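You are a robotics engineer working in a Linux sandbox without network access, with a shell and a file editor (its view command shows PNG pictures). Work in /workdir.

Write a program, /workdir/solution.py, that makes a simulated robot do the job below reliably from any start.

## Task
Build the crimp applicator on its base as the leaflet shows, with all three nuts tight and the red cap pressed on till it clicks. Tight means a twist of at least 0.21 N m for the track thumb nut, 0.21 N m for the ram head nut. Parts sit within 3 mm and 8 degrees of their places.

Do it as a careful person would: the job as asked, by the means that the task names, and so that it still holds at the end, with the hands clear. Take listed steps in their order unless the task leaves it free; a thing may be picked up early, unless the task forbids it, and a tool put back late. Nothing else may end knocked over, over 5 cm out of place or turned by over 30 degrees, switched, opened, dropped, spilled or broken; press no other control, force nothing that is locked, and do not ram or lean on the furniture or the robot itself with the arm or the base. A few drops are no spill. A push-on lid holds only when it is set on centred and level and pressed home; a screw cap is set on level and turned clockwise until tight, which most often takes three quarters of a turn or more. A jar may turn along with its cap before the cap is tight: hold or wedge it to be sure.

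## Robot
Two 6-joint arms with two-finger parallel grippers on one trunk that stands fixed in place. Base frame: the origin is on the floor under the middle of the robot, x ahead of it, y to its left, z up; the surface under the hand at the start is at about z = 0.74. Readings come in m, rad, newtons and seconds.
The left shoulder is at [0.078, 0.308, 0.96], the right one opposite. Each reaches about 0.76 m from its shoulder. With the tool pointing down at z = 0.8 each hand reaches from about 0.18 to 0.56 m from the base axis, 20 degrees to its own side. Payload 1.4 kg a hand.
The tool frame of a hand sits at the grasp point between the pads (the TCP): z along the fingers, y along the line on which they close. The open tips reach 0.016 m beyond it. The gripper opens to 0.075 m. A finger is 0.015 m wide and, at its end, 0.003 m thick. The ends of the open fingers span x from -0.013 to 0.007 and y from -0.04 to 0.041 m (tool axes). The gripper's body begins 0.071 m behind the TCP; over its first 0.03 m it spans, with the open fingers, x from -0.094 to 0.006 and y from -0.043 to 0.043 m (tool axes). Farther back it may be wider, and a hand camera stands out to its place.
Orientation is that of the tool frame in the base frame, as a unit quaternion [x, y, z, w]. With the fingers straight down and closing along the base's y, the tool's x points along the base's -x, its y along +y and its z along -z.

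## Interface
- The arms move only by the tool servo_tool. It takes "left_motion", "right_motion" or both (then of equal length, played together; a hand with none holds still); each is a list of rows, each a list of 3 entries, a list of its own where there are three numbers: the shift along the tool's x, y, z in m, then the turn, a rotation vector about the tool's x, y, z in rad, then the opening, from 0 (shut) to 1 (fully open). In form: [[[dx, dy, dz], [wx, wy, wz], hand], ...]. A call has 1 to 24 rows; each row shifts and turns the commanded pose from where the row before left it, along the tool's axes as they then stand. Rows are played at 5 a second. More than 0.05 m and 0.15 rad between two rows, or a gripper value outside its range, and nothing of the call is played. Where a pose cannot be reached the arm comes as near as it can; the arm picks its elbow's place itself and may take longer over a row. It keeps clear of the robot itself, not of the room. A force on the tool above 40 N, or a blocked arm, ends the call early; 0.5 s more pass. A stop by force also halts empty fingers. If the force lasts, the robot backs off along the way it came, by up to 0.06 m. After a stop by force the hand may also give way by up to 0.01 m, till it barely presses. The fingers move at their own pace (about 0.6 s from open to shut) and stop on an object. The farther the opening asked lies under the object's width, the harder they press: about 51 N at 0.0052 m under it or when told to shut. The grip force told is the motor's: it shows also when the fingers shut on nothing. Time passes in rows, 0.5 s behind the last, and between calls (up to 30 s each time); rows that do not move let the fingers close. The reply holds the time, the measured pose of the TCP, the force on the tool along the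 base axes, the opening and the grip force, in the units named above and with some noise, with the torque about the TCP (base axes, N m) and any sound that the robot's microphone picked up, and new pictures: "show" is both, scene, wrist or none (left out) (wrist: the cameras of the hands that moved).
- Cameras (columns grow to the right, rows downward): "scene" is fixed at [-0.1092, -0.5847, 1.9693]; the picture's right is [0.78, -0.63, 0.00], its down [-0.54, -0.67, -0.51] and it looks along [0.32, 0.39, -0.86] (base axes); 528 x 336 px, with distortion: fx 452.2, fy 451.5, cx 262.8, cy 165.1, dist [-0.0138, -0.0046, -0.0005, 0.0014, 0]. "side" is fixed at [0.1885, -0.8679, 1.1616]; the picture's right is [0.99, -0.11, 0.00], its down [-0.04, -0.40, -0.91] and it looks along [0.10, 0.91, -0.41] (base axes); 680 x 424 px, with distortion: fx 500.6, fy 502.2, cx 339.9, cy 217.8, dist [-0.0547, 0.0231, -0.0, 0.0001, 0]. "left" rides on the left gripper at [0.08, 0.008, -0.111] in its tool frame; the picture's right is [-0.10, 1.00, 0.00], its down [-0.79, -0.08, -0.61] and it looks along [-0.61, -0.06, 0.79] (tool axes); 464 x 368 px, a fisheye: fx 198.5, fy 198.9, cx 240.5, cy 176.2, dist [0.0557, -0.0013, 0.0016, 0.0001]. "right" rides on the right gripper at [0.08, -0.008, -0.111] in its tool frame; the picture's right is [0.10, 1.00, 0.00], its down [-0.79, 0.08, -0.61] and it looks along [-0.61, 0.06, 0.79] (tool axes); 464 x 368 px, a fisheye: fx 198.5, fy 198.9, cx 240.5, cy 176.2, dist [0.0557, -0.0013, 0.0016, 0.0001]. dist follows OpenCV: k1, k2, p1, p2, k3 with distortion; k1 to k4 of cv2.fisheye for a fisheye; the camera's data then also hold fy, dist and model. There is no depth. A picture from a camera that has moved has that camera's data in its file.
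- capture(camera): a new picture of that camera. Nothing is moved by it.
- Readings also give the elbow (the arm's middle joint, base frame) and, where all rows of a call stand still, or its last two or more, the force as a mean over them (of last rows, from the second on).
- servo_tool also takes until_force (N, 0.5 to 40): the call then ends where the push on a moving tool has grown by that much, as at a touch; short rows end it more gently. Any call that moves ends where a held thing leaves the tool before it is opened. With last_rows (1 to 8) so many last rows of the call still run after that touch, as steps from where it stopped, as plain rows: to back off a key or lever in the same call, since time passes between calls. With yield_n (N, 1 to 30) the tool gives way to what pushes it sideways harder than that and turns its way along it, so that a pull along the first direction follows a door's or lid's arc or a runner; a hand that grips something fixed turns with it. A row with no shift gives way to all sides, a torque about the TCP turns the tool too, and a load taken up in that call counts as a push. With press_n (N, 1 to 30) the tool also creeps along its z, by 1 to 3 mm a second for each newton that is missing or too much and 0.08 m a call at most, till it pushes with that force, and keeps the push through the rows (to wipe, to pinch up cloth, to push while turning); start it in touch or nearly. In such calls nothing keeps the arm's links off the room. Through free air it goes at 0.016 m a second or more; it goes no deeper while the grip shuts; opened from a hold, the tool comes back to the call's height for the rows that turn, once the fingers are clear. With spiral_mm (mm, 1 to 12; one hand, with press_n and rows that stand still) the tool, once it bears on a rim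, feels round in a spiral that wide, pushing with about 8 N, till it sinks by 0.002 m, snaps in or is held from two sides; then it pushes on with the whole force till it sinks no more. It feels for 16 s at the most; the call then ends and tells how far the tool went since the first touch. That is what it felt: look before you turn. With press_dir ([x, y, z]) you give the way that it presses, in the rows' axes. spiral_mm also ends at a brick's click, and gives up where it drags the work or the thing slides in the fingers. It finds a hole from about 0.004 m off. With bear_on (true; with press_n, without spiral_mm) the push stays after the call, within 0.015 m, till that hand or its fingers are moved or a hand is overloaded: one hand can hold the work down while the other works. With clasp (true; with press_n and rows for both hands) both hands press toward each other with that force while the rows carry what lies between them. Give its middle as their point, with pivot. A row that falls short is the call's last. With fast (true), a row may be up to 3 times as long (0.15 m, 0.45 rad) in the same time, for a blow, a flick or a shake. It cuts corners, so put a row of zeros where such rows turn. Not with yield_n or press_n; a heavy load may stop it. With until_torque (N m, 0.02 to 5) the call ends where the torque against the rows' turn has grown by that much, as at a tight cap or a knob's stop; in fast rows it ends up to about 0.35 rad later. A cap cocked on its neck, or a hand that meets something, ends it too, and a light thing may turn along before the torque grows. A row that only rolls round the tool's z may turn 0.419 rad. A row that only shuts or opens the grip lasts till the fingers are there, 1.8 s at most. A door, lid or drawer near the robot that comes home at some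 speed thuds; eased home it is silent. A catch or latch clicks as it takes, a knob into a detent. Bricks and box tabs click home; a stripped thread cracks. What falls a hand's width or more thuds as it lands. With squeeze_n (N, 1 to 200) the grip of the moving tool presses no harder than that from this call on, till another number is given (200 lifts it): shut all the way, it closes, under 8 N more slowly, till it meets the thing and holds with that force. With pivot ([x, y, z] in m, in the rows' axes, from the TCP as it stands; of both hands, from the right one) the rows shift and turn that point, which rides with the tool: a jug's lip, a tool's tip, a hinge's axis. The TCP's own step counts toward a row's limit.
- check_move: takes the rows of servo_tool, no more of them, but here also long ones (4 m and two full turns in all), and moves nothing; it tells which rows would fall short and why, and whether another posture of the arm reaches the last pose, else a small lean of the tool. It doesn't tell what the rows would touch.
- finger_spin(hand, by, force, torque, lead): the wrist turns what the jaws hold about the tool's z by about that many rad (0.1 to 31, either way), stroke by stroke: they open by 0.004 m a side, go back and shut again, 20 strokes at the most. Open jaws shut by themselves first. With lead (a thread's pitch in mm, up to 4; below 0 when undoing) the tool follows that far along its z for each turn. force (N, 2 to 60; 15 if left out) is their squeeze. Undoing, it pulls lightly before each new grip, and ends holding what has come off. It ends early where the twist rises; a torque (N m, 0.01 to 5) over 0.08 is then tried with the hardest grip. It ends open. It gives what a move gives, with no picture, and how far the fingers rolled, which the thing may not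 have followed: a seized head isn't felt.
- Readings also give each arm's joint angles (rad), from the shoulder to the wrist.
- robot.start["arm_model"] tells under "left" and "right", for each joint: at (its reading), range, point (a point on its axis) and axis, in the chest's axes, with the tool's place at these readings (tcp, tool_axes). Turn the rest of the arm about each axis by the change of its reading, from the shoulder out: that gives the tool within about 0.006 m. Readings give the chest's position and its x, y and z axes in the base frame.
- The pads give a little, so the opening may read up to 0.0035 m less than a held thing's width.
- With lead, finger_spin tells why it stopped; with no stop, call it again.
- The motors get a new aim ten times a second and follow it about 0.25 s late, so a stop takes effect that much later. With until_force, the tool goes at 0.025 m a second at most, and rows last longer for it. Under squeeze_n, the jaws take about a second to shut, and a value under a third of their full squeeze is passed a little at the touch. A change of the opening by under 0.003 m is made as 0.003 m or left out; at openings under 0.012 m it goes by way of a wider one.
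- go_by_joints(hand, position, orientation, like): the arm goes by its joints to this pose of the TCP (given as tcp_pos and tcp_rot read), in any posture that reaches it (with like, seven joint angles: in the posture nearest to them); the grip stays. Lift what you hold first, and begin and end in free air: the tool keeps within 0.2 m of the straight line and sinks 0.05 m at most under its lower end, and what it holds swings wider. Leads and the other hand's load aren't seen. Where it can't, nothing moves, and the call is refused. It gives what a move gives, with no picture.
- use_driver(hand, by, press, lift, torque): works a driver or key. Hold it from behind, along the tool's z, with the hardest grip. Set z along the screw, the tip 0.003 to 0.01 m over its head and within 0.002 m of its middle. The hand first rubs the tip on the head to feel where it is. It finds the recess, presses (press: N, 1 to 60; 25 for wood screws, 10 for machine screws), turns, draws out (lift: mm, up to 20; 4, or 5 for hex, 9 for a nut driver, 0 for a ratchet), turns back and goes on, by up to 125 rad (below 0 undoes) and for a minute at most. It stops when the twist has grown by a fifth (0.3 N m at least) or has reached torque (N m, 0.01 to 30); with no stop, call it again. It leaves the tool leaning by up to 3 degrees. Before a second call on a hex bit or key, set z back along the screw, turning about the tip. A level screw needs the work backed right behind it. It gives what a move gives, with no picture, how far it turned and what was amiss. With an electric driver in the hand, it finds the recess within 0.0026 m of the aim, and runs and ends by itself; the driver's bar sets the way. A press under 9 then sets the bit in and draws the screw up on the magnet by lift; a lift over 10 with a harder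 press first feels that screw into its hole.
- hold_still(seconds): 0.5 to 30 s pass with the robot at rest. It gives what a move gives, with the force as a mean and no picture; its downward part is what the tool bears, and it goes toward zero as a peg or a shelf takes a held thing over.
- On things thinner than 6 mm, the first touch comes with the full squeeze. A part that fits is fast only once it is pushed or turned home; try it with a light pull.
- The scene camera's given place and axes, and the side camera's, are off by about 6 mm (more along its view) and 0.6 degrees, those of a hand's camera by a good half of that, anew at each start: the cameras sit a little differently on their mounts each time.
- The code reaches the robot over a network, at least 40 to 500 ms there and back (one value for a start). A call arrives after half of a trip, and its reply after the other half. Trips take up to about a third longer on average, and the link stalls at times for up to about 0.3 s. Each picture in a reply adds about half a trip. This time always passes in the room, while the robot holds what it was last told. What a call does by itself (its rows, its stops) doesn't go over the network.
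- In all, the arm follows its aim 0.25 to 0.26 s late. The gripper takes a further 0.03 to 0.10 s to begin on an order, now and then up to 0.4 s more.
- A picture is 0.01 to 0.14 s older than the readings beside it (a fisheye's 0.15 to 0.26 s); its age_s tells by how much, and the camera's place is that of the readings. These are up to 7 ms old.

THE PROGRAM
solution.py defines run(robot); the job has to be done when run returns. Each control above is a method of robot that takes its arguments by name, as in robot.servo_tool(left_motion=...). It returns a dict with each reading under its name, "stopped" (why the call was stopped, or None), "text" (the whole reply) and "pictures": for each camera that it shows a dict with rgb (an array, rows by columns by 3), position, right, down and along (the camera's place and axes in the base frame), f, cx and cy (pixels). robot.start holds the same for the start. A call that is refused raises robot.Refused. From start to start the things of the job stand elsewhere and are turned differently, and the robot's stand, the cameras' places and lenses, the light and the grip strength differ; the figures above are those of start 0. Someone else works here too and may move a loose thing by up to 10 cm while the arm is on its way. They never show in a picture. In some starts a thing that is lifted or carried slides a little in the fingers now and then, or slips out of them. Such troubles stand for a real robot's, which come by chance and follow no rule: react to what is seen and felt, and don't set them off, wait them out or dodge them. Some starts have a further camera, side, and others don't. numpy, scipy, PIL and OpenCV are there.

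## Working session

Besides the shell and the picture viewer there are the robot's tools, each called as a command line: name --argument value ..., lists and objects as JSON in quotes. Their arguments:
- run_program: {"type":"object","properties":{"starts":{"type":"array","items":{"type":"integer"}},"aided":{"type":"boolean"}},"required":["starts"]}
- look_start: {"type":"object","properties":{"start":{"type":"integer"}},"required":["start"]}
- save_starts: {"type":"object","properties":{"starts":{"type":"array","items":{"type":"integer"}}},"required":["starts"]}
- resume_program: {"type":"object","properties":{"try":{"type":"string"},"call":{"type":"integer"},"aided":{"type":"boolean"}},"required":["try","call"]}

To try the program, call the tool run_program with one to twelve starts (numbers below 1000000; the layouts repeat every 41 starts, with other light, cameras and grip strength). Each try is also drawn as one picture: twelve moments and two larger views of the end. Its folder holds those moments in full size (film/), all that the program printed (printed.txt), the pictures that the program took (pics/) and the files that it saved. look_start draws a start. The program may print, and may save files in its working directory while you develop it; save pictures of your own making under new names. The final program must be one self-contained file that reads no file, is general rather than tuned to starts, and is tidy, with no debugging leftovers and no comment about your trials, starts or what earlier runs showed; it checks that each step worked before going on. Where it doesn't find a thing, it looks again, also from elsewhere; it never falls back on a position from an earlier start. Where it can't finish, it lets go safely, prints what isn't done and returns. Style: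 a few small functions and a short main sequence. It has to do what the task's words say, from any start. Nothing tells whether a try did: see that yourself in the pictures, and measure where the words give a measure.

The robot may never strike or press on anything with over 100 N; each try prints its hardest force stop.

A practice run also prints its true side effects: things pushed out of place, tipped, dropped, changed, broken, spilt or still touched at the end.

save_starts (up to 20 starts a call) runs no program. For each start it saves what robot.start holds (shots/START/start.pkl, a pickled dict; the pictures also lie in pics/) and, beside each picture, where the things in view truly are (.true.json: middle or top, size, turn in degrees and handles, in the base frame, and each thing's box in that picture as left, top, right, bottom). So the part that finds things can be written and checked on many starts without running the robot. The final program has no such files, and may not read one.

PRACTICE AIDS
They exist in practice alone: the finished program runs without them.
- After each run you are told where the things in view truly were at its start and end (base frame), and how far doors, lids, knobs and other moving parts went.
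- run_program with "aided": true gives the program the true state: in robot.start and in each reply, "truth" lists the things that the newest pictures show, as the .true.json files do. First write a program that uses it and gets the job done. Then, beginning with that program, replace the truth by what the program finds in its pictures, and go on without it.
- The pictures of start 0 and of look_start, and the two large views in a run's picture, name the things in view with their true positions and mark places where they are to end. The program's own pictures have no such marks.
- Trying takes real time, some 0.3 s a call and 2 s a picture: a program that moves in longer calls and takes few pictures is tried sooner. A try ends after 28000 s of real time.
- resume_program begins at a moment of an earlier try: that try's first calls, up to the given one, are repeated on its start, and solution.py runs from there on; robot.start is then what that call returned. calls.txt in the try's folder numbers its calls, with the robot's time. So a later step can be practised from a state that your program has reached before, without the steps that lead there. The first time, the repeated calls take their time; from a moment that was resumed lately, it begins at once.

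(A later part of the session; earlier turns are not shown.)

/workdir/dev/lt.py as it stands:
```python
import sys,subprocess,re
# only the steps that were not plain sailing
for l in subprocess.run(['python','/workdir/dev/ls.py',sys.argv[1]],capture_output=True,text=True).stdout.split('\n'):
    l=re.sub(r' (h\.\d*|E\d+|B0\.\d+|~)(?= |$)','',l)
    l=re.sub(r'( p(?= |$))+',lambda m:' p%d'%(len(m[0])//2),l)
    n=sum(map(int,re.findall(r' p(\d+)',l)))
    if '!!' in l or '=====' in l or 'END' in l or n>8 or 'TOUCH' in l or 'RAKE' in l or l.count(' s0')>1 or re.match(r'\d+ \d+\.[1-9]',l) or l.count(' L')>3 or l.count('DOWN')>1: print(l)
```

run_program --starts '[230,231,232,233,234,235,236,237,238,239]'

```text
start 230: the program ran to its end; ended at 1938 s after 806 calls; force stops 0; side effects: none; picture: runs/067_start230/film.png
truly, at the start (base frame, m): applicator base middle [0.535, -0.08, 0.778], turned -90.0 degrees; track spacer middle [0.336, 0.236, 0.748], turned 87.0 degrees; drag washer middle [0.461, 0.142, 0.752], turned 37.0 degrees; track spacer middle [0.565, 0.169, 0.756], turned 178.0 degrees; drag washer middle [0.573, 0.065, 0.749], turned 68.0 degrees; feed track middle [0.39, 0.255, 0.753], turned -90.0 degrees; strip guide middle [0.46, 0.255, 0.752], turned -90.0 degrees; pivot bush middle [0.63, -0.028, 0.746], turned 13.0 degrees; feed lever middle [0.541, 0.274, 0.753], turned 26.0 degrees; applicator ram middle [0.536, -0.275, 0.8], turned -90.0 degrees; wire anvil middle [0.477, -0.336, 0.761], turned -90.0 degrees; wire crimper middle [0.577, -0.365, 0.779], turned -90.0 degrees; insulation anvil middle [0.379, -0.467, 0.761], turned 81.0 degrees; insulation crimper middle [0.577, -0.435, 0.779], turned -90.0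 degrees; wire dial middle [0.354, -0.342, 0.753], turned -63.0 degrees; insulation dial middle [0.502, -0.22, 0.75], turned 56.0 degrees
truly, at the end (base frame, m): applicator base middle [0.535, -0.08, 0.778], turned -90.0 degrees; track spacer middle [0.52, 0.0, 0.766], turned -66.0 degrees; drag washer middle [0.52, 0.0, 0.794], turned -6.0 degrees; track spacer middle [0.52, -0.06, 0.766], turned 142.0 degrees; drag washer middle [0.52, -0.06, 0.794], turned 104.0 degrees; feed track middle [0.52, -0.04, 0.779], turned -90.0 degrees; strip guide middle [0.52, -0.029, 0.786], turned -90.0 degrees; pivot bush middle [0.571, -0.01, 0.764], turned 79.0 degrees; feed lever middle [0.57, -0.037, 0.775], turned -90.0 degrees; applicator ram middle [0.54, -0.129, 0.824], turned -92.0 degrees; wire anvil middle [0.532, -0.13, 0.773], turned -90.0 degrees; wire crimper middle [0.532, -0.129, 0.827], turned -91.0 degrees; insulation anvil middle [0.51, -0.13, 0.773], turned -90.0 degrees; insulation crimper middle [0.509, -0.128, 0.827], turned -92.0 degrees; wire dial middle [0.566, -0.13, 0.847], turned -128.0 degrees; insulation dial middle [0.566, -0.129, 0.857], turned -77.0 degrees
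feed track: the fingers missed their hold
done

start 231: the program ran to its end; ended at 2183 s after 964 calls; force stops 0; side effects: none; picture: runs/067_start231/film.png
truly, at the start (base frame, m): applicator base middle [0.485, -0.03, 0.778], turned -90.0 degrees; track spacer middle [0.335, 0.21, 0.756], turned -90.0 degrees; drag washer middle [0.393, 0.199, 0.752], turned -104.0 degrees; track spacer middle [0.355, 0.154, 0.756], turned -177.0 degrees; drag washer middle [0.304, 0.15, 0.752], turned 162.0 degrees; feed track middle [0.34, 0.305, 0.753], turned -90.0 degrees; strip guide middle [0.41, 0.305, 0.752], turned -90.0 degrees; pivot bush middle [0.527, 0.21, 0.754], turned -90.0 degrees; feed lever middle [0.475, 0.332, 0.753], turned 134.0 degrees; applicator ram middle [0.406, -0.183, 0.761], turned -14.0 degrees; wire anvil middle [0.336, -0.2, 0.761], turned -127.0 degrees; wire crimper middle [0.527, -0.315, 0.779], turned -90.0 degrees; insulation anvil middle [0.354, -0.434, 0.761], turned 40.0 degrees; insulation crimper middle [0.527, -0.385, 0.779], turned -90.0 degrees; wire dial middle [0.295, -0.284, 0.752], turned -155.0 degrees; insulation dial middle [0.376, -0.283, 0.753], turned -96.0 degrees
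truly, at the end (base frame, m): applicator base middle [0.485, -0.03, 0.778], turned -90.0 degrees; track spacer middle [0.47, 0.05, 0.766], turned -11.0 degrees; drag washer middle [0.469, -0.01, 0.794], turned -99.0 degrees; track spacer middle [0.47, -0.01, 0.766], turned 145.0 degrees; drag washer middle [0.47, 0.05, 0.794], turned -112.0 degrees; feed track middle [0.469, 0.01, 0.779], turned -90.0 degrees; strip guide middle [0.47, 0.02, 0.786], turned 90.0 degrees; pivot bush middle [0.522, 0.04, 0.764], turned -129.0 degrees; feed lever middle [0.52, 0.014, 0.775], turned -90.0 degrees; applicator ram middle [0.49, -0.079, 0.824], turned -92.0 degrees; wire anvil middle [0.482, -0.08, 0.773], turned 90.0 degrees; wire crimper middle [0.482, -0.079, 0.827], turned 88.0 degrees; insulation anvil middle [0.46, -0.08, 0.773], turned -90.0 degrees; insulation crimper middle [0.46, -0.078, 0.827], turned -92.0 degrees; wire dial middle [0.516, -0.08, 0.847], turned -55.0 degrees; insulation dial middle [0.516, -0.08, 0.857], turned -38.0 degrees
insulation anvil: the insulation anvil is not where it was
insulation anvil: the insulation anvil is not where it was
insulation anvil: the insulation anvil is not where it was
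feed lever: the feed lever is not where it was
done

start 232: the program ran to its end; ended at 1731 s after 775 calls; force stops 0; side effects: none; picture: runs/067_start232/film.png
truly, at the start (base frame, m): applicator base middle [0.429, -0.018, 0.778], turned -90.0 degrees; track spacer middle [0.241, 0.305, 0.752], turned -172.0 degrees; drag washer middle [0.372, 0.203, 0.752], turned 101.0 degrees; track spacer middle [0.277, 0.111, 0.752], turned 0.0 degrees; drag washer middle [0.378, 0.128, 0.752], turned -85.0 degrees; feed track middle [0.29, 0.305, 0.753], turned -90.0 degrees; strip guide middle [0.36, 0.305, 0.752], turned -90.0 degrees; pivot bush middle [0.477, 0.21, 0.754], turned -90.0 degrees; feed lever middle [0.447, 0.346, 0.753], turned -154.0 degrees; applicator ram middle [0.364, -0.257, 0.77], turned -93.0 degrees; wire anvil middle [0.223, -0.248, 0.744], turned 78.0 degrees; wire crimper middle [0.477, -0.315, 0.779], turned -90.0 degrees; insulation anvil middle [0.437, -0.405, 0.761], turned -119.0 degrees; insulation crimper middle [0.477, -0.385, 0.779], turned -90.0 degrees; wire dial middle [0.261, -0.216, 0.753], turned 113.0 degrees; insulation dial middle [0.397, -0.199, 0.753], turned 33.0 degrees
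truly, at the end (base frame, m): applicator base middle [0.429, -0.018, 0.778], turned -90.0 degrees; track spacer middle [0.413, 0.062, 0.766], turned 37.0 degrees; drag washer middle [0.414, 0.002, 0.794], turned -38.0 degrees; track spacer middle [0.414, 0.002, 0.766], turned 28.0 degrees; drag washer middle [0.413, 0.062, 0.794], turned 113.0 degrees; feed track middle [0.413, 0.021, 0.779], turned -90.0 degrees; strip guide middle [0.414, 0.031, 0.786], turned 90.0 degrees; pivot bush middle [0.464, 0.052, 0.764], turned -94.0 degrees; feed lever middle [0.465, 0.026, 0.775], turned -90.0 degrees; applicator ram middle [0.434, -0.067, 0.824], turned -91.0 degrees; wire anvil middle [0.426, -0.068, 0.773], turned -88.0 degrees; wire crimper middle [0.426, -0.068, 0.827], turned -90.0 degrees; insulation anvil middle [0.404, -0.069, 0.773], turned 90.0 degrees; insulation crimper middle [0.404, -0.067, 0.826], turned -90.0 degrees; wire dial middle [0.461, -0.067, 0.847], turned 11.0 degrees; insulation dial middle [0.461, -0.068, 0.857], turned 78.0 degrees
head nut: the head nut is not under the hand
done

start 233: the program ran to its end; ended at 1636 s after 757 calls; force stops 0; side effects: none; picture: runs/067_start233/film.png
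truly, at the start (base frame, m): applicator base middle [0.485, -0.08, 0.778], turned -90.0 degrees; track spacer middle [0.289, 0.146, 0.748], turned 139.0 degrees; drag washer middle [0.396, 0.162, 0.752], turned -87.0 degrees; track spacer middle [0.331, 0.052, 0.75], turned -175.0 degrees; drag washer middle [0.365, 0.106, 0.752], turned 110.0 degrees; feed track middle [0.336, 0.254, 0.753], turned -87.0 degrees; strip guide middle [0.406, 0.258, 0.752], turned -87.0 degrees; pivot bush middle [0.584, 0.016, 0.746], turned 85.0 degrees; feed lever middle [0.502, 0.336, 0.753], turned -66.0 degrees; applicator ram middle [0.394, -0.333, 0.761], turned 164.0 degrees; wire anvil middle [0.312, -0.294, 0.761], turned 121.0 degrees; wire crimper middle [0.527, -0.365, 0.779], turned -90.0 degrees; insulation anvil middle [0.369, -0.466, 0.761], turned 8.0 degrees; insulation crimper middle [0.527, -0.435, 0.779], turned -90.0 degrees; wire dial middle [0.316, -0.234, 0.753], turned 120.0 degrees; insulation dial middle [0.303, -0.371, 0.753], turned 42.0 degrees
truly, at the end (base frame, m): applicator base middle [0.485, -0.08, 0.778], turned -90.0 degrees; track spacer middle [0.469, 0.0, 0.766], turned 9.0 degrees; drag washer middle [0.47, 0.0, 0.794], turned -129.0 degrees; track spacer middle [0.47, -0.059, 0.766], turned -84.0 degrees; drag washer middle [0.469, -0.06, 0.794], turned 85.0 degrees; feed track middle [0.469, -0.04, 0.779], turned -90.0 degrees; strip guide middle [0.47, -0.03, 0.786], turned -90.0 degrees; feed lever middle [0.521, -0.037, 0.775], turned -90.0 degrees; applicator ram middle [0.49, -0.13, 0.824], turned -89.0 degrees; wire anvil middle [0.482, -0.13, 0.773], turned 90.0 degrees; wire crimper middle [0.481, -0.13, 0.827], turned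 90.0 degrees; insulation anvil middle [0.46, -0.13, 0.773], turned 90.0 degrees; insulation crimper middle [0.46, -0.13, 0.826], turned -90.0 degrees; wire dial middle [0.516, -0.13, 0.847], turned -180.0 degrees; insulation dial middle [0.515, -0.13, 0.857], turned -81.0 degrees; finger guard middle [0.437, -0.13, 0.793], turned 90.0 degrees
done

start 234: the program ran to its end; ended at 1716 s after 747 calls; force stops 0; side effects: none; picture: runs/067_start234/film.png
truly, at the start (base frame, m): applicator base middle [0.424, -0.056, 0.778], turned -87.0 degrees; track spacer middle [0.285, 0.16, 0.756], turned -90.0 degrees; drag washer middle [0.345, 0.16, 0.752], turned -90.0 degrees; track spacer middle [0.366, 0.087, 0.756], turned -14.0 degrees; drag washer middle [0.242, 0.332, 0.748], turned 177.0 degrees; feed track middle [0.29, 0.255, 0.753], turned -90.0 degrees; strip guide middle [0.36, 0.255, 0.752], turned -90.0 degrees; pivot bush middle [0.477, 0.16, 0.754], turned -90.0 degrees; feed lever middle [0.42, 0.256, 0.753], turned -90.0 degrees; applicator ram middle [0.396, -0.286, 0.761], turned -77.0 degrees; wire anvil middle [0.431, -0.345, 0.761], turned 72.0 degrees; wire crimper middle [0.477, -0.365, 0.779], turned -90.0 degrees; insulation anvil middle [0.232, -0.443, 0.753], turned 51.0 degrees; insulation crimper middle [0.477, -0.435, 0.779], turned -90.0 degrees; wire dial middle [0.319, -0.255, 0.753], turned -53.0 degrees; insulation dial middle [0.313, -0.327, 0.753], turned -31.0 degrees
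truly, at the end (base frame, m): applicator base middle [0.424, -0.056, 0.778], turned -88.0 degrees; track spacer middle [0.405, 0.024, 0.766], turned 177.0 degrees; drag washer middle [0.405, 0.024, 0.794], turned -139.0 degrees; track spacer middle [0.408, -0.036, 0.766], turned -1.0 degrees; drag washer middle [0.408, -0.037, 0.794], turned 49.0 degrees; feed track middle [0.407, -0.017, 0.779], turned -88.0 degrees; strip guide middle [0.407, -0.006, 0.786], turned -87.0 degrees; pivot bush middle [0.457, 0.016, 0.764], turned -123.0 degrees; feed lever middle [0.458, -0.011, 0.775], turned -87.0 degrees; applicator ram middle [0.431, -0.105, 0.824], turned -88.0 degrees; wire anvil middle [0.424, -0.106, 0.773], turned 93.0 degrees; wire crimper middle [0.423, -0.106, 0.826], turned 92.0 degrees; insulation anvil middle [0.401, -0.107, 0.773], turned 92.0 degrees; insulation crimper middle [0.401, -0.107, 0.826], turned -88.0 degrees; wire dial middle [0.458, -0.104, 0.847], turned -67.0 degrees; insulation dial middle [0.458, -0.104, 0.857], turned -108.0 degrees
done

start 235: the program ran to its end; ended at 2298 s after 1065 calls; force stops 0; side effects: none; picture: runs/067_start235/film.png
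truly, at the start (base frame, m): applicator base middle [0.585, -0.03, 0.778], turned -90.0 degrees; track spacer middle [0.391, 0.209, 0.752], turned 65.0 degrees; drag washer middle [0.495, 0.21, 0.752], turned -90.0 degrees; track spacer middle [0.447, 0.098, 0.75], turned 4.0 degrees; drag washer middle [0.568, 0.344, 0.752], turned 107.0 degrees; feed track middle [0.44, 0.305, 0.753], turned -90.0 degrees; strip guide middle [0.51, 0.305, 0.752], turned -90.0 degrees; pivot bush middle [0.63, 0.174, 0.754], turned -171.0 degrees; feed lever middle [0.531, 0.387, 0.75], turned 179.0 degrees; applicator ram middle [0.586, -0.225, 0.8], turned -90.0 degrees; wire anvil middle [0.412, -0.191, 0.761], turned 33.0 degrees; wire crimper middle [0.627, -0.315, 0.779], turned -90.0 degrees; insulation anvil middle [0.378, -0.432, 0.753], turned -110.0 degrees; insulation crimper middle [0.627, -0.385, 0.779], turned -90.0 degrees; wire dial middle [0.497, -0.181, 0.753], turned -32.0 degrees; insulation dial middle [0.482, -0.299, 0.753], turned 116.0 degrees
truly, at the end (base frame, m): applicator base middle [0.585, -0.03, 0.778], turned -90.0 degrees; track spacer middle [0.57, 0.05, 0.766], turned -41.0 degrees; drag washer middle [0.57, 0.05, 0.794], turned -145.0 degrees; track spacer middle [0.57, -0.01, 0.766], turned -120.0 degrees; drag washer middle [0.57, -0.01, 0.794], turned -159.0 degrees; feed track middle [0.569, 0.008, 0.779], turned -90.0 degrees; strip guide middle [0.57, 0.021, 0.786], turned -90.0 degrees; pivot bush middle [0.622, 0.04, 0.764], turned -160.0 degrees; feed lever middle [0.621, 0.013, 0.775], turned -90.0 degrees; applicator ram middle [0.59, -0.079, 0.824], turned -91.0 degrees; wire anvil middle [0.582, -0.08, 0.773], turned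 90.0 degrees; wire crimper middle [0.581, -0.079, 0.827], turned -91.0 degrees; insulation anvil middle [0.56, -0.08, 0.773], turned 90.0 degrees; insulation crimper middle [0.559, -0.079, 0.827], turned -91.0 degrees; wire dial middle [0.616, -0.08, 0.847], turned -1.0 degrees; insulation dial middle [0.617, -0.079, 0.857], turned -125.0 degrees
pivot bush: stopped in row 5 (left hand): the held thing left the tool; the commanded pose is now the measured one
feed track: the right arm can't reach there
drag washer: stopped in row 10 (left hand): the held thing left the tool; the commanded pose is now the measured one
head nut: stopped in row 6 (right hand): the held thing left the tool; the commanded pose is now the measured one
done

start 236: the program ran to its end; ended at 2058 s after 866 calls; force stops 0; side effects: none; picture: runs/067_start236/film.png
truly, at the start (base frame, m): applicator base middle [0.485, 0.02, 0.778], turned -90.0 degrees; track spacer middle [0.335, 0.26, 0.756], turned -90.0 degrees; drag washer middle [0.409, 0.262, 0.752], turned -141.0 degrees; track spacer middle [0.342, 0.213, 0.756], turned -103.0 degrees; drag washer middle [0.476, 0.421, 0.752], turned 89.0 degrees; feed track middle [0.287, 0.353, 0.75], turned 84.0 degrees; strip guide middle [0.41, 0.355, 0.752], turned -90.0 degrees; pivot bush middle [0.527, 0.26, 0.754], turned -90.0 degrees; feed lever middle [0.505, 0.354, 0.753], turned 66.0 degrees; applicator ram middle [0.486, -0.175, 0.8], turned -90.0 degrees; wire anvil middle [0.345, -0.212, 0.761], turned -54.0 degrees; wire crimper middle [0.527, -0.265, 0.779], turned -90.0 degrees; insulation anvil middle [0.499, -0.309, 0.761], turned 116.0 degrees; insulation crimper middle [0.527, -0.335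, 0.779], turned -90.0 degrees; wire dial middle [0.406, -0.14, 0.753], turned 146.0 degrees; insulation dial middle [0.393, -0.213, 0.753], turned -92.0 degrees
truly, at the end (base frame, m): applicator base middle [0.485, 0.02, 0.778], turned -90.0 degrees; track spacer middle [0.469, 0.1, 0.766], turned 1.0 degrees; drag washer middle [0.47, 0.1, 0.794], turned 35.0 degrees; track spacer middle [0.47, 0.041, 0.766], turned 100.0 degrees; drag washer middle [0.47, 0.041, 0.794], turned 19.0 degrees; feed track middle [0.469, 0.06, 0.779], turned -90.0 degrees; strip guide middle [0.47, 0.07, 0.786], turned 90.0 degrees; pivot bush middle [0.52, 0.091, 0.764], turned -97.0 degrees; feed lever middle [0.52, 0.064, 0.775], turned -90.0 degrees; applicator ram middle [0.489, -0.03, 0.824], turned -90.0 degrees; wire anvil middle [0.482, -0.029, 0.773], turned -90.0 degrees; wire crimper middle [0.482, -0.029, 0.827], turned -90.0 degrees; insulation anvil middle [0.46, -0.03, 0.773], turned 90.0 degrees; insulation crimper middle [0.46, -0.029, 0.826], turned -90.0 degrees; wire dial middle [0.516, -0.029, 0.847], turned 179.0 degrees; insulation dial middle [0.516, -0.029, 0.857], turned -21.0 degrees
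insulation dial: stopped in row 6 (right hand): the held thing left the tool; the commanded pose is now the measured one
head nut: the head nut is not under the hand
head nut: the head nut is not where it was
done

start 237: the program ran to its end; ended at 1611 s after 779 calls; force stops 0; side effects: none; picture: runs/067_start237/film.png
truly, at the start (base frame, m): applicator base middle [0.535, 0.02, 0.778], turned -90.0 degrees; track spacer middle [0.352, 0.248, 0.756], turned -98.0 degrees; drag washer middle [0.445, 0.26, 0.752], turned -90.0 degrees; track spacer middle [0.398, 0.214, 0.756], turned -157.0 degrees; drag washer middle [0.578, 0.301, 0.752], turned 6.0 degrees; feed track middle [0.36, 0.36, 0.753], turned -83.0 degrees; strip guide middle [0.46, 0.355, 0.752], turned -90.0 degrees; pivot bush middle [0.577, 0.26, 0.754], turned -90.0 degrees; feed lever middle [0.545, 0.398, 0.753], turned -14.0 degrees; applicator ram middle [0.536, -0.175, 0.8], turned -90.0 degrees; wire anvil middle [0.453, -0.264, 0.761], turned -175.0 degrees; wire crimper middle [0.577, -0.265, 0.779], turned -90.0 degrees; insulation anvil middle [0.528, -0.327, 0.761], turned 120.0 degrees; insulation crimper middle [0.577, -0.335, 0.779], turned -90.0 degrees; wire dial middle [0.37, -0.145, 0.753], turned -102.0 degrees; insulation dial middle [0.48, -0.121, 0.75], turned -132.0 degrees
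truly, at the end (base frame, m): applicator base middle [0.535, 0.02, 0.778], turned -90.0 degrees; track spacer middle [0.519, 0.1, 0.766], turned -36.0 degrees; drag washer middle [0.52, 0.041, 0.794], turned 60.0 degrees; track spacer middle [0.519, 0.04, 0.766], turned -4.0 degrees; drag washer middle [0.519, 0.1, 0.794], turned -21.0 degrees; feed track middle [0.519, 0.059, 0.779], turned -90.0 degrees; strip guide middle [0.52, 0.071, 0.786], turned -89.0 degrees; pivot bush middle [0.57, 0.09, 0.764], turned -90.0 degrees; feed lever middle [0.571, 0.064, 0.775], turned -90.0 degrees; applicator ram middle [0.54, -0.029, 0.824], turned -91.0 degrees; wire anvil middle [0.532, -0.03, 0.773], turned -90.0 degrees; wire crimper middle [0.531, -0.029, 0.827], turned -91.0 degrees; insulation anvil middle [0.51, -0.03, 0.773], turned -90.0 degrees; insulation crimper middle [0.509, -0.028, 0.827], turned -91.0 degrees; wire dial middle [0.566, -0.029, 0.847], turned -42.0 degrees; insulation dial middle [0.566, -0.029, 0.857], turned 169.0 degrees
insulation anvil: the insulation anvil is not under the hand
done

start 238: the program ran to its end; ended at 2092 s after 955 calls; force stops 0; side effects: none; picture: runs/067_start238/film.png
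truly, at the start (base frame, m): applicator base middle [0.535, 0.02, 0.778], turned -90.0 degrees; track spacer middle [0.341, 0.25, 0.752], turned -158.0 degrees; drag washer middle [0.445, 0.26, 0.752], turned -90.0 degrees; track spacer middle [0.553, 0.15, 0.75], turned 6.0 degrees; drag washer middle [0.547, 0.437, 0.749], turned -33.0 degrees; feed track middle [0.342, 0.343, 0.752], turned 124.0 degrees; strip guide middle [0.46, 0.355, 0.752], turned -90.0 degrees; pivot bush middle [0.664, 0.095, 0.746], turned 163.0 degrees; feed lever middle [0.597, 0.322, 0.753], turned -119.0 degrees; applicator ram middle [0.469, -0.189, 0.761], turned -166.0 degrees; wire anvil middle [0.455, -0.249, 0.761], turned -136.0 degrees; wire crimper middle [0.577, -0.265, 0.779], turned -90.0 degrees; insulation anvil middle [0.471, -0.332, 0.761], turned 102.0 degrees; insulation crimper middle [0.577, -0.335, 0.779], turned -90.0 degrees; wire dial middle [0.346, -0.173, 0.752], turned -139.0 degrees; insulation dial middle [0.366, -0.26, 0.753], turned 133.0 degrees
truly, at the end (base frame, m): applicator base middle [0.535, 0.02, 0.778], turned -90.0 degrees; track spacer middle [0.52, 0.1, 0.766], turned -86.0 degrees; drag washer middle [0.52, 0.1, 0.794], turned -91.0 degrees; track spacer middle [0.52, 0.04, 0.766], turned 73.0 degrees; drag washer middle [0.519, 0.04, 0.794], turned 126.0 degrees; feed track middle [0.519, 0.059, 0.779], turned -90.0 degrees; strip guide middle [0.52, 0.07, 0.786], turned -90.0 degrees; pivot bush middle [0.571, 0.09, 0.764], turned 155.0 degrees; feed lever middle [0.57, 0.063, 0.775], turned -90.0 degrees; applicator ram middle [0.539, -0.03, 0.824], turned -90.0 degrees; wire anvil middle [0.532, -0.03, 0.773], turned 90.0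 degrees; wire crimper middle [0.532, -0.029, 0.826], turned -90.0 degrees; insulation anvil middle [0.51, -0.03, 0.773], turned -90.0 degrees; insulation crimper middle [0.51, -0.029, 0.826], turned -90.0 degrees; wire dial middle [0.566, -0.03, 0.847], turned -7.0 degrees; insulation dial middle [0.566, -0.03, 0.857], turned -138.0 degrees
done

start 239: the program ran to its end; ended at 2047 s after 931 calls; force stops 0; side effects: none; picture: runs/067_start239/film.png
truly, at the start (base frame, m): applicator base middle [0.585, 0.07, 0.778], turned -90.0 degrees; track spacer middle [0.435, 0.31, 0.756], turned -90.0 degrees; drag washer middle [0.495, 0.31, 0.752], turned -90.0 degrees; track spacer middle [0.404, 0.267, 0.756], turned -179.0 degrees; drag washer middle [0.495, 0.25, 0.752], turned -90.0 degrees; feed track middle [0.44, 0.405, 0.753], turned -90.0 degrees; strip guide middle [0.51, 0.405, 0.752], turned -90.0 degrees; pivot bush middle [0.627, 0.31, 0.754], turned -90.0 degrees; feed lever middle [0.603, 0.44, 0.753], turned 64.0 degrees; applicator ram middle [0.586, -0.125, 0.8], turned -90.0 degrees; wire anvil middle [0.54, -0.167, 0.761], turned 15.0 degrees; wire crimper middle [0.627, -0.215, 0.779], turned -90.0 degrees; insulation anvil middle [0.391, -0.289, 0.753], turned -71.0 degrees; insulation crimper middle [0.627, -0.285, 0.779], turned -90.0 degrees; wire dial middle [0.496, -0.159, 0.753], turned -93.0 degrees; insulation dial middle [0.425, -0.149, 0.753], turned -141.0 degrees
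truly, at the end (base frame, m): applicator base middle [0.585, 0.07, 0.778], turned -90.0 degrees; track spacer middle [0.57, 0.09, 0.766], turned 88.0 degrees; drag washer middle [0.57, 0.15, 0.794], turned 88.0 degrees; track spacer middle [0.57, 0.15, 0.766], turned -16.0 degrees; drag washer middle [0.57, 0.09, 0.794], turned 57.0 degrees; feed track middle [0.569, 0.11, 0.779], turned -90.0 degrees; strip guide middle [0.57, 0.121, 0.786], turned -90.0 degrees; pivot bush middle [0.62, 0.14, 0.764], turned -107.0 degrees; feed lever middle [0.622, 0.113, 0.775], turned -90.0 degrees; applicator ram middle [0.59, 0.021, 0.824], turned -92.0 degrees; wire anvil middle [0.582, 0.02, 0.773], turned -91.0 degrees; wire crimper middle [0.581, 0.021, 0.827], turned -92.0 degrees; insulation anvil middle [0.56, 0.02, 0.773], turned -89.0 degrees; insulation crimper middle [0.56, 0.022, 0.827], turned -92.0 degrees; wire dial middle [0.616, 0.02, 0.847], turned -54.0 degrees; insulation dial middle [0.617, 0.02, 0.857], turned -49.0 degrees
red cap: the red cap is not where it was
done
```

```bash
cd /workdir && python dev/ends.py 067 && python dev/lt.py 067 | cut -c1-200 | head -60; ls v/ends_067*
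```

```text
===== 067_start230
509 5.0 track spacer: ex.44/.66 pl3.6[L] hv.58/.76 p10 L-1.0 s0.41/0.32
602 7.0 feed track: ex.50/.80 pl7.1[R] hv.36/.60 !!the fingers missed their hold
631 7.1 feed track: ex.42/.74 pl7.4[L] hv.45/.75 p8 L-2.2 s0.60/0.27
1574 END
===== 067_start231
451 2.0 insulation anvil: ex.29/.44 !!the insulation anvil is not where it was
463 2.1 insulation anvil: ex.31/.41 !!the insulation anvil is not where it was
543 2.2 insulation anvil: ex.24/.30 !!the insulation anvil is not where it was
636 2.3 insulation anvil: ex.41/.61 pl1.8[R] hv.35/.52 p1 s0.34/0.34
741 3.0 feed lever: ex.37/.45 !!the feed lever is not where it was
750 3.1 feed lever: ex.75/.91 pl8.1[LL] hv.71/.88 DOWN ex.67/.89 pl3.1[L] hv.77/.89 p2 L-1.5 s0.54/0.38
1407 15.0 insulation crimper: ex.55/.72 pl2.3[R] hv.43/.56 p1 L-1.3 s0.37/0.48 s0.47/0.28
1704 END
===== 067_start232
1222 19.0 head nut: ex.57/.75 pl1.2[R] hv.04/.10 !!the head nut is not under the hand
1237 19.1 head nut: ex.47/.75 pl1.3[R] hv.34/.83 p10 screwr,180,t8 S6.17/3 s0.45/0.26
1402 END
===== 067_start233
1317 END
===== 067_start234
1101 15.0 insulation crimper: ex.38/.63 pl2.0[R] hv.33/.57 p2 L-0.7 s0.33/0.46 s0.51/0.29
1396 END
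===== 067_start235
160 0.0 pivot bush: ex.63/.87 pl6.3[L] hv.55/.79 <stopped in row 5 (left hand): the held thing left t> !!stopped in row 5 (left hand): the held thing left the tool; the commanded pose is now the measu
313 0.1 pivot bush: ex.49/.70 RAKE hv.46/.69 ex.60/.87 pl8.5[L] hv.65/.87 p1 L-0.8 s0.52/0.21
480 2.0 insulation anvil: ex.36/.55 pl1.9[R] hv.59/.68 p1 s0.59/0.70 s0.62/0.21
519 3.0 feed lever: ex.69/.90 pl27.0[LR] pl19.8[LL] pl15.5[LL] hv.71/.87 DOWN ex.76/.91 pl24.8[LR] pl12.9[L] pl8.3[L] hv.78/.93 p1 L11.1 L10.7 L10.7 L9.8 L8.7 d7.5 s0.61/0.54
667 6.0 red cap: ex.81/.86 RAKE hv.66/.79 ex.67/.82 pl6.9[L] hv.64/.82 snap'] p1 s0.62/0.34
712 7.0 feed track: ex.39/.73 pl14.6[LR] hv.44/.77 DOWN ex.62/.84 pl8.7[R] hv.4/.58 !!the right arm can't reach there
747 7.1 feed track: DOWN ex.40/.72 pl8.6[R] hv.55/.72 p1 L-3.2 s0.29/0.32 s0.53/0.33
833 10.0 drag washer: ex.67/.89 pl13.0[LR] hv.69/.89 <stopped in row 10 (left hand): the held thing left > !!stopped in row 10 (left hand): the held thing left the tool; the commanded pose is now the 
853 10.1 drag washer: ex.63/.89 pl6.8[R] hv.73/.88 p2 L-0.7 s0.68/0.36
1458 19.0 head nut: ex.37/.74 pl13.2[RR] hv.39/.55 DOWN ex.45/.66 pl4.8[R] hv.49/.41 <stopped in row 6 (right hand): the held thing left > !!stopped in row 6 (right hand): the held thing left the tool
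1499 19.1 head nut: ex.45/.70 pl5.0[R] hv.5/.46 p1 d4.1 screwr,75,t38 S6.10/3 s0.57/0.20
1803 END
===== 067_start236
525 6.0 red cap: ex.73/.88 pl3.5[L] hv.73/.86 p10 snap'] P5 s0.65/0.29
585 7.0 feed track: ex.50/.82 pl1.7[L] hv.4/.64 TOUCH p2 L-1.4 s0.61/0.34
729 11.0 thumb nut: ex.53/.77 pl0.6[L] hv.66/.85 p11 screwl,195,t8 S6.13/3 s0.40/0.15
1048 14.0 wire crimper: ex.68/.82 pl3.5[R] hv.54/.75 p9 L0.0 s0.62/0.40
1176 17.0 insulation dial: ex.60/.89 pl4.3[R] hv.7/.89 <stopped in row 6 (right hand): the held thing left > !!stopped in row 6 (right hand): the held thing left the tool; the commanded pose is now th
1196 17.1 insulation dial: ex.60/.90 pl4.3[R] hv.71/.90 p1 L0.4 s0.56/0.32
1319 19.0 head nut: ex.33/.58 pl1.5[R] hv.12/.12 !!the head nut is not under the hand
1334 19.1 head nut: ex.24/.31 !!the head nut is not where it was
1344 19.2 head nut: ex.46/.72 pl2.4[R] hv.47/.66 p1 d3.7 screwr,90,t30 S6.06/3 s0.48/0.19
1597 END
===== 067_start237
421 2.0 insulation anvil: ex.47/.64 pl4.1[R] hv.27/.34 !!the insulation anvil is not under the hand
438 2.1 insulation anvil: ex.46/.61 pl6.2[R] hv.28/.33 p3 s0.55/0.43
1394 END
===== 067_start238
485 4.0 track spacer: ex.50/.75 pl2.0[L] hv.56/.85 p14 L-0.4 s0.53/0.36
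1100 13.0 ram: ex.52/.68 pl13.5[RL] hv.52/.65 DOWN ex.48/.70 pl7.2[L] hv.44/.59 p9 L10.4 L-2.0 s0.58/0.32
1637 END
===== 067_start239
524 6.0 red cap: ex.68/.84 RAKE hv.62/.82 ex.12/.26 !!the red cap is not where it was
557 6.1 red cap: ex.68/.84 RAKE hv.6/.84 ex.67/.79 pl6.0[L] hv.65/.79 p1 d0.5 p1 d0.3 p1 d0.5 p1 d0.2 p1 d0.5 p2 d0.3 p1 d0.2 p1 d0.4 p1 d0.4 p1 d0.3 p1 P5 snap'] P8 s0.48/0.24
1771 END
v/ends_067_0.png
v/ends_067_1.png
v/ends_067_2.png
```

View /workdir/v/ends_067_0.png

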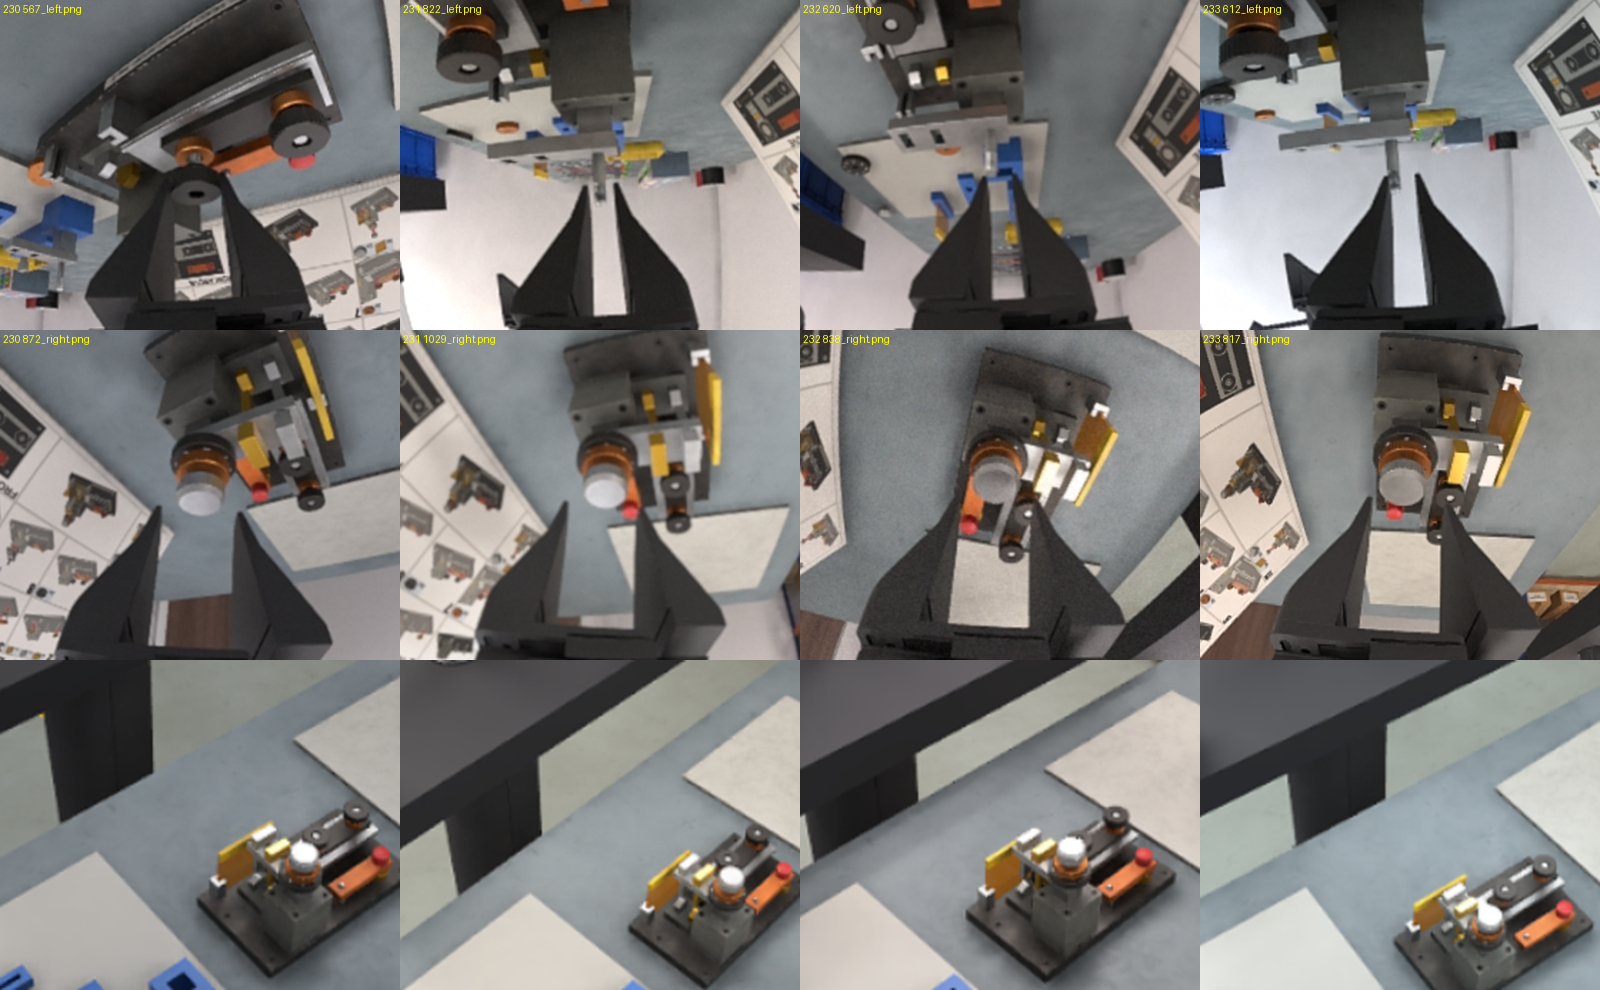

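View /workdir/v/ends_067_1.png

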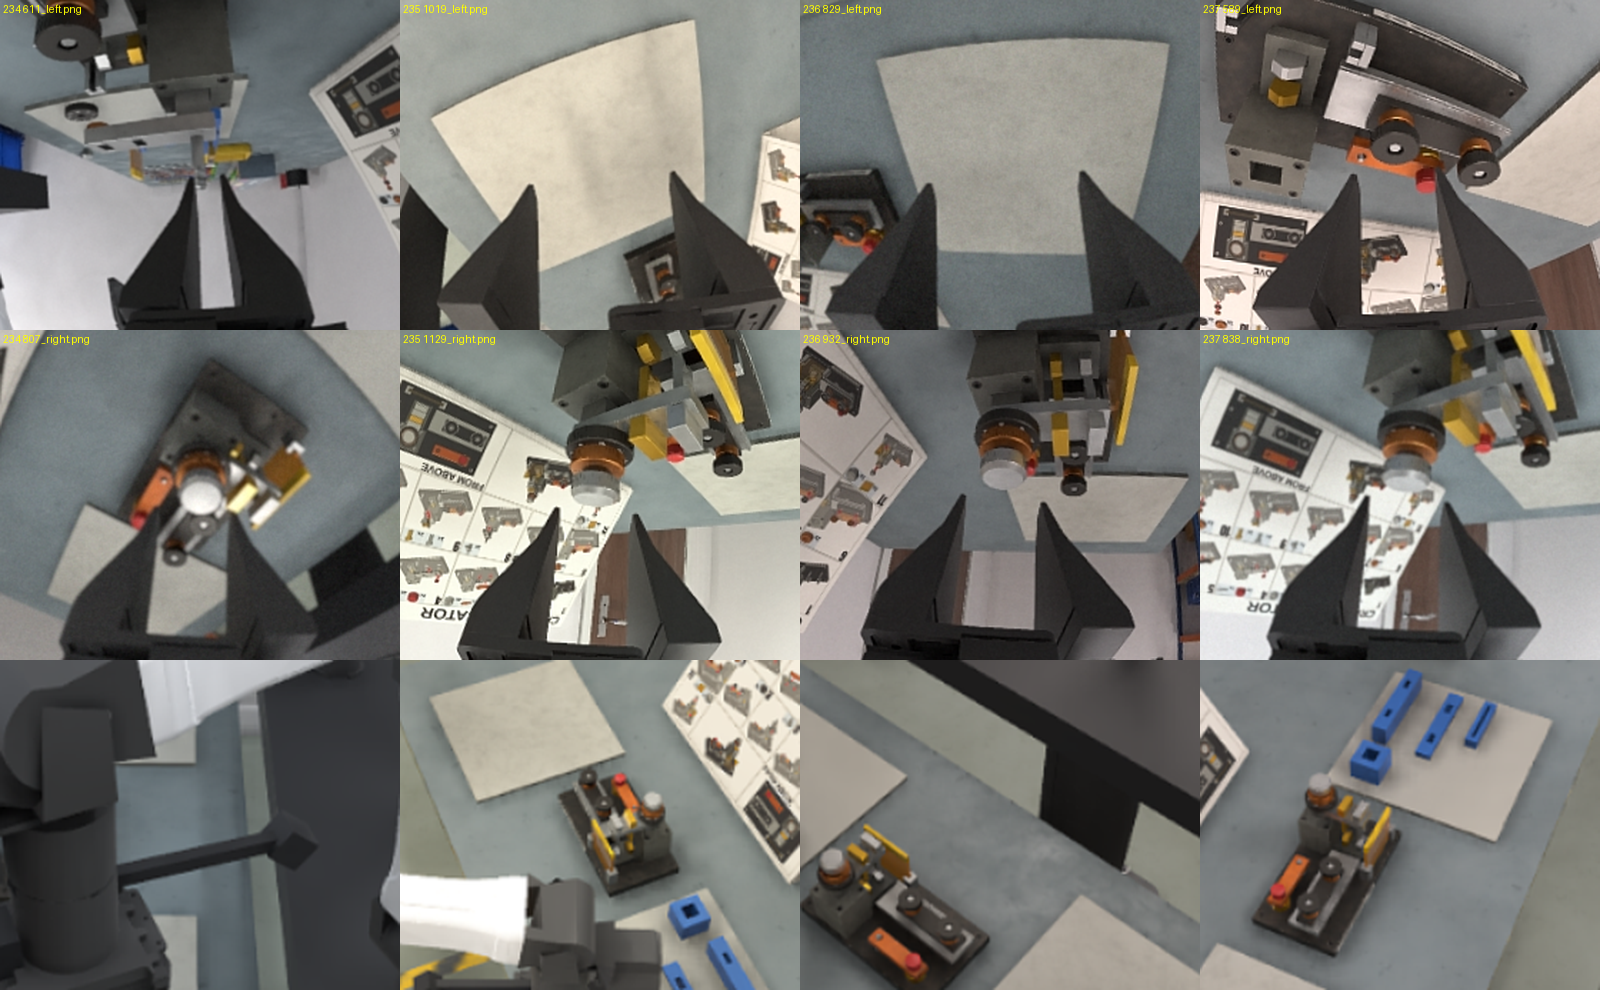

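View /workdir/v/ends_067_2.png

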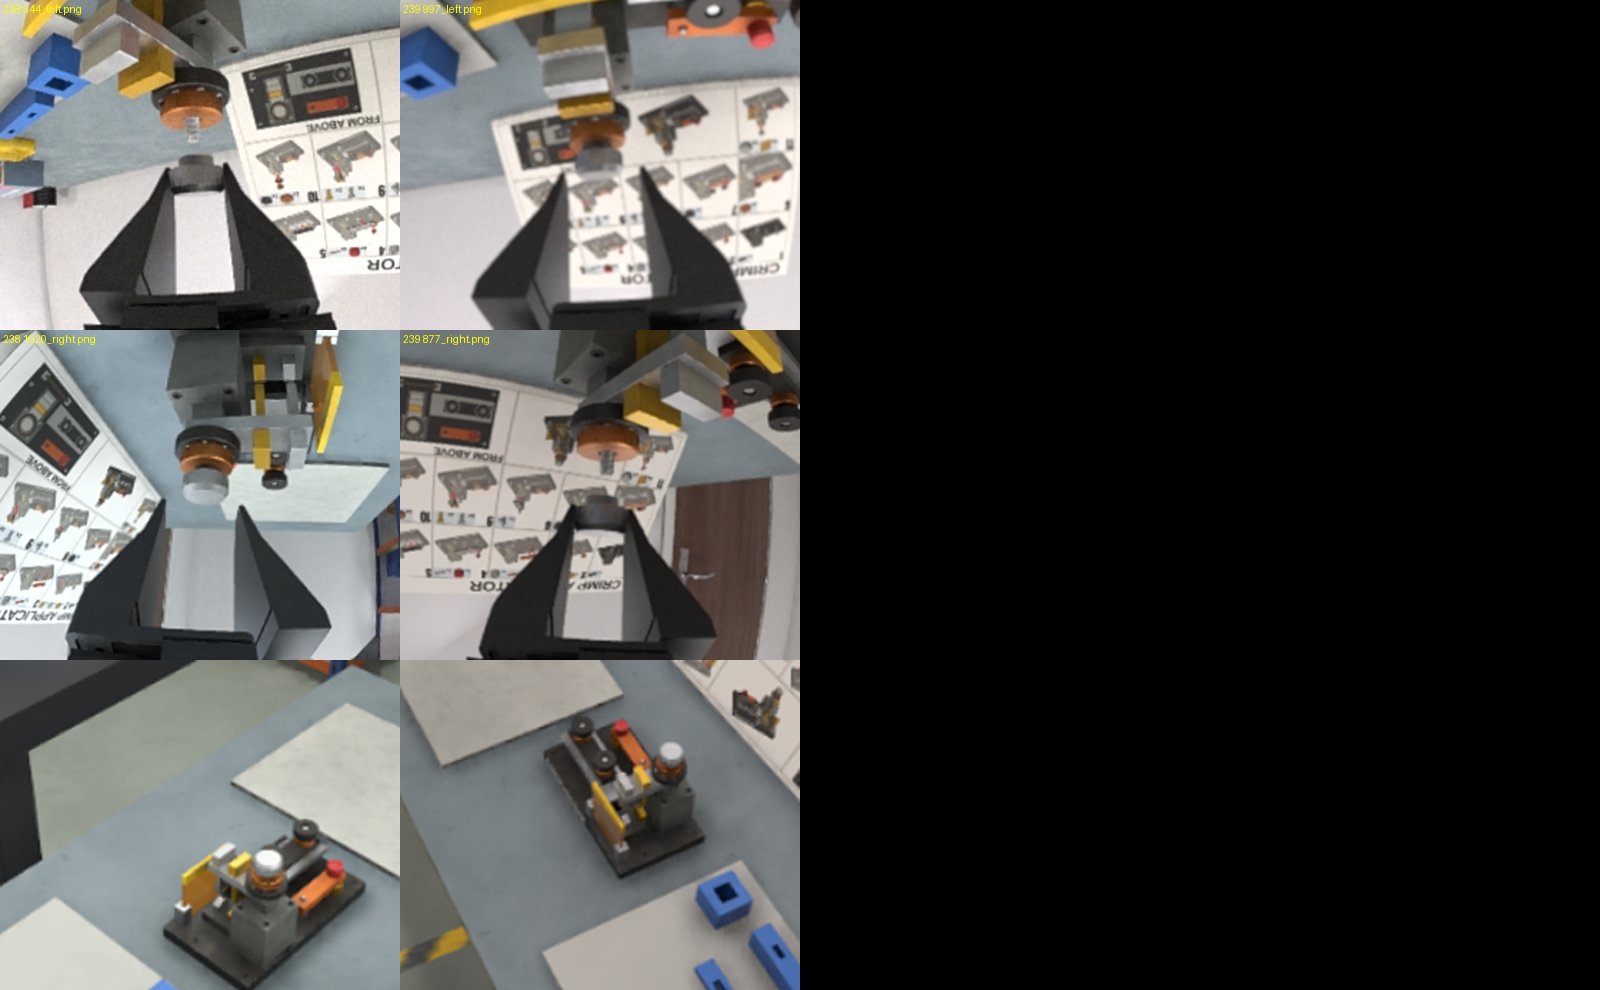

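```bash
cd /workdir && awk '/STEP 6 red cap attempt 1/,/CHECKPOINT 6/' runs/067_start239/log.txt | grep -v "reach\|choices" | cut -c1-150 | sed -n '8,60p'
```

```text
 647   hover 0.6 like 0.84 56 [-0.69 -0.58 -0.67 -0.05 -0.07 -0.  ]
 658   examined red cap 0.67 like 0.79 107 moved 13.1 True 
 659 plan red cap share 0.0 lean 0 6.0 [('left', 0, 0, -37.5, 0, [0.62, 0.14, 0.78], [0.0, 0.0, 1.0])]
 662   hover 0.65 like 0.79 56 [ 0.03  1.28 -0.8   0.   -0.03  0.  ]
 664   shut [-1.06 -0.1  -1.22 -0.07 -0.11 -0.05] width 16.8 of 18.0
 665   held 0.47 like 0.59 37 [-1.1  -0.01 -0.18 -0.07  0.45  0.06]
 666   lifted [-2.56 -0.77 31.51  0.15  0.41 -0.1 ] [ 0.8  0.7 -2.1] w 16.8
 668   base 0.38 471 [-0.32  0.04  0.29  0.33  0.07 -0.18]
 669   held 0.44 like 0.68 34 [-0.57 -0.12 -0.24  0.11 -0.83 -0.08]
 671   base first 0.35 0.35 0.35
 671   base 0.35 471 [-0.88 -0.38 -0.5   0.26  0.02 -0.11]
 672   slid? 0.40/0.54 0.47/0.54 [-0.12  0.11  0.12 -0.08 -2.12  0.09]
 672   held 0.4 like 0.54 35 [ 0.11  0.17  0.13 -0.1   0.17  0.07]
 674   peck aim [-0.02 -0.02  0.  ] got [ 0.34 -1.82 -0.04] h -2.5 F [-2.7  0.7  5.7]
 676   base first 0.24 0.33 0.33
 676   base 0.33 461 [-0.3   1.51 -1.95  0.18 -0.07  0.17]
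 676   held 0.43 like 0.62 35 [-0.13  0.02 -0.02 -0.   -0.07  0.  ]
 676   depth by camera 0.5
 679   peck aim [-0.63  0.03  0.  ] got [-1.62 -0.7  -0.01] h -2.1 F [-1.9 -0.3  4.9]
 681   base first 0.19 0.32 0.25
 681   base 0.32 471 [-0.98  0.98 -2.23  0.12  0.1   0.17]
 681   slid? 0.39/0.61 0.50/0.59 [-0.44  0.02  0.54 -0.06 -3.61  0.08]
 681   held 0.39 like 0.61 35 [-0.   -0.    0.03  0.   -0.08 -0.  ]
 681   depth by camera 0.3
 684   peck aim [0.   0.21 0.  ] got [-0.2  -0.29 -0.02] h -2.3 F [-1.2 -0.7  6.4]
 686   base first 0.15 0.32 0.31
 686   base 0.32 463 [-0.59  1.62 -2.16  0.11  0.06  0.16]
 686   slid? 0.35/0.60 0.49/0.56 [-0.59 -0.04  0.75 -0.01 -4.18  0.02]
 686   held 0.35 like 0.60 35 [ 0.12 -0.    0.06  0.03 -0.03 -0.02]
 686   depth by camera 0.5
 689   peck aim [0.98 0.34 0.  ] got [-0.4   0.98  0.02] h -2.5 F [-4.8  0.5  5.8]
 691   base first 0.18 0.33 0.33
 691   base 0.33 463 [-0.52  1.94 -2.16  0.06  0.09  0.26]
 691   held 0.43 like 0.66 35 [-0.15  0.05 -0.08 -0.05  0.01  0.03]
 691   depth by camera 0.2
 693   peck aim [1.83 0.29 0.  ] got [ 2.58 -0.91 -0.01] h -2.0 F [-0.7 -0.3  5.1]
 695   base first 0.26 0.32 0.28
 695   base 0.32 453 [-1.01  0.56 -1.97  0.15  0.08  0.15]
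 695   held 0.43 like 0.60 35 [ 0.06 -0.06  0.03  0.04 -0.05 -0.03]
 696   depth by camera 0.5
 698   peck aim [1.51 0.46 0.  ] got [1.52 0.57 0.01] h -1.9 F [-1.2  0.   5.1]
 700   peck aim [-2.05  0.47  0.  ] got [-2.96  1.42  0.02] h -2.2 F [-1.6  0.3  4.5]
 702   base first 0.21 0.33 0.31
 702   base 0.33 472 [-0.85  0.69 -2.13  0.12  0.06  0.14]
 702   slid? 0.38/0.54 0.42/0.55 [ 0.07  0.11 -0.58 -0.1  -1.24  0.13]
 702   held 0.38 like 0.54 32 [-0.03  0.07 -0.02 -0.01  0.12 -0.  ]
 702   depth by camera 0.3
 705   peck aim [-1.75  0.22  0.  ] got [-2.5   0.66 -0.  ] h -2.0 F [-2.6  1.1  6. ]
 706   base first 0.29 0.34 0.34
 706   base 0.34 472 [-1.27  0.27 -1.92  0.11  0.15  0.04]
 707   slid? 0.37/0.57 0.43/0.51 [-0.65 -0.04  0.93 -0.01 -4.98  0.02]
 707   held 0.37 like 0.57 32 [-0.06 -0.05 -0.05 -0.04 -0.04  0.03]
 708   depth by camera 0.2
```

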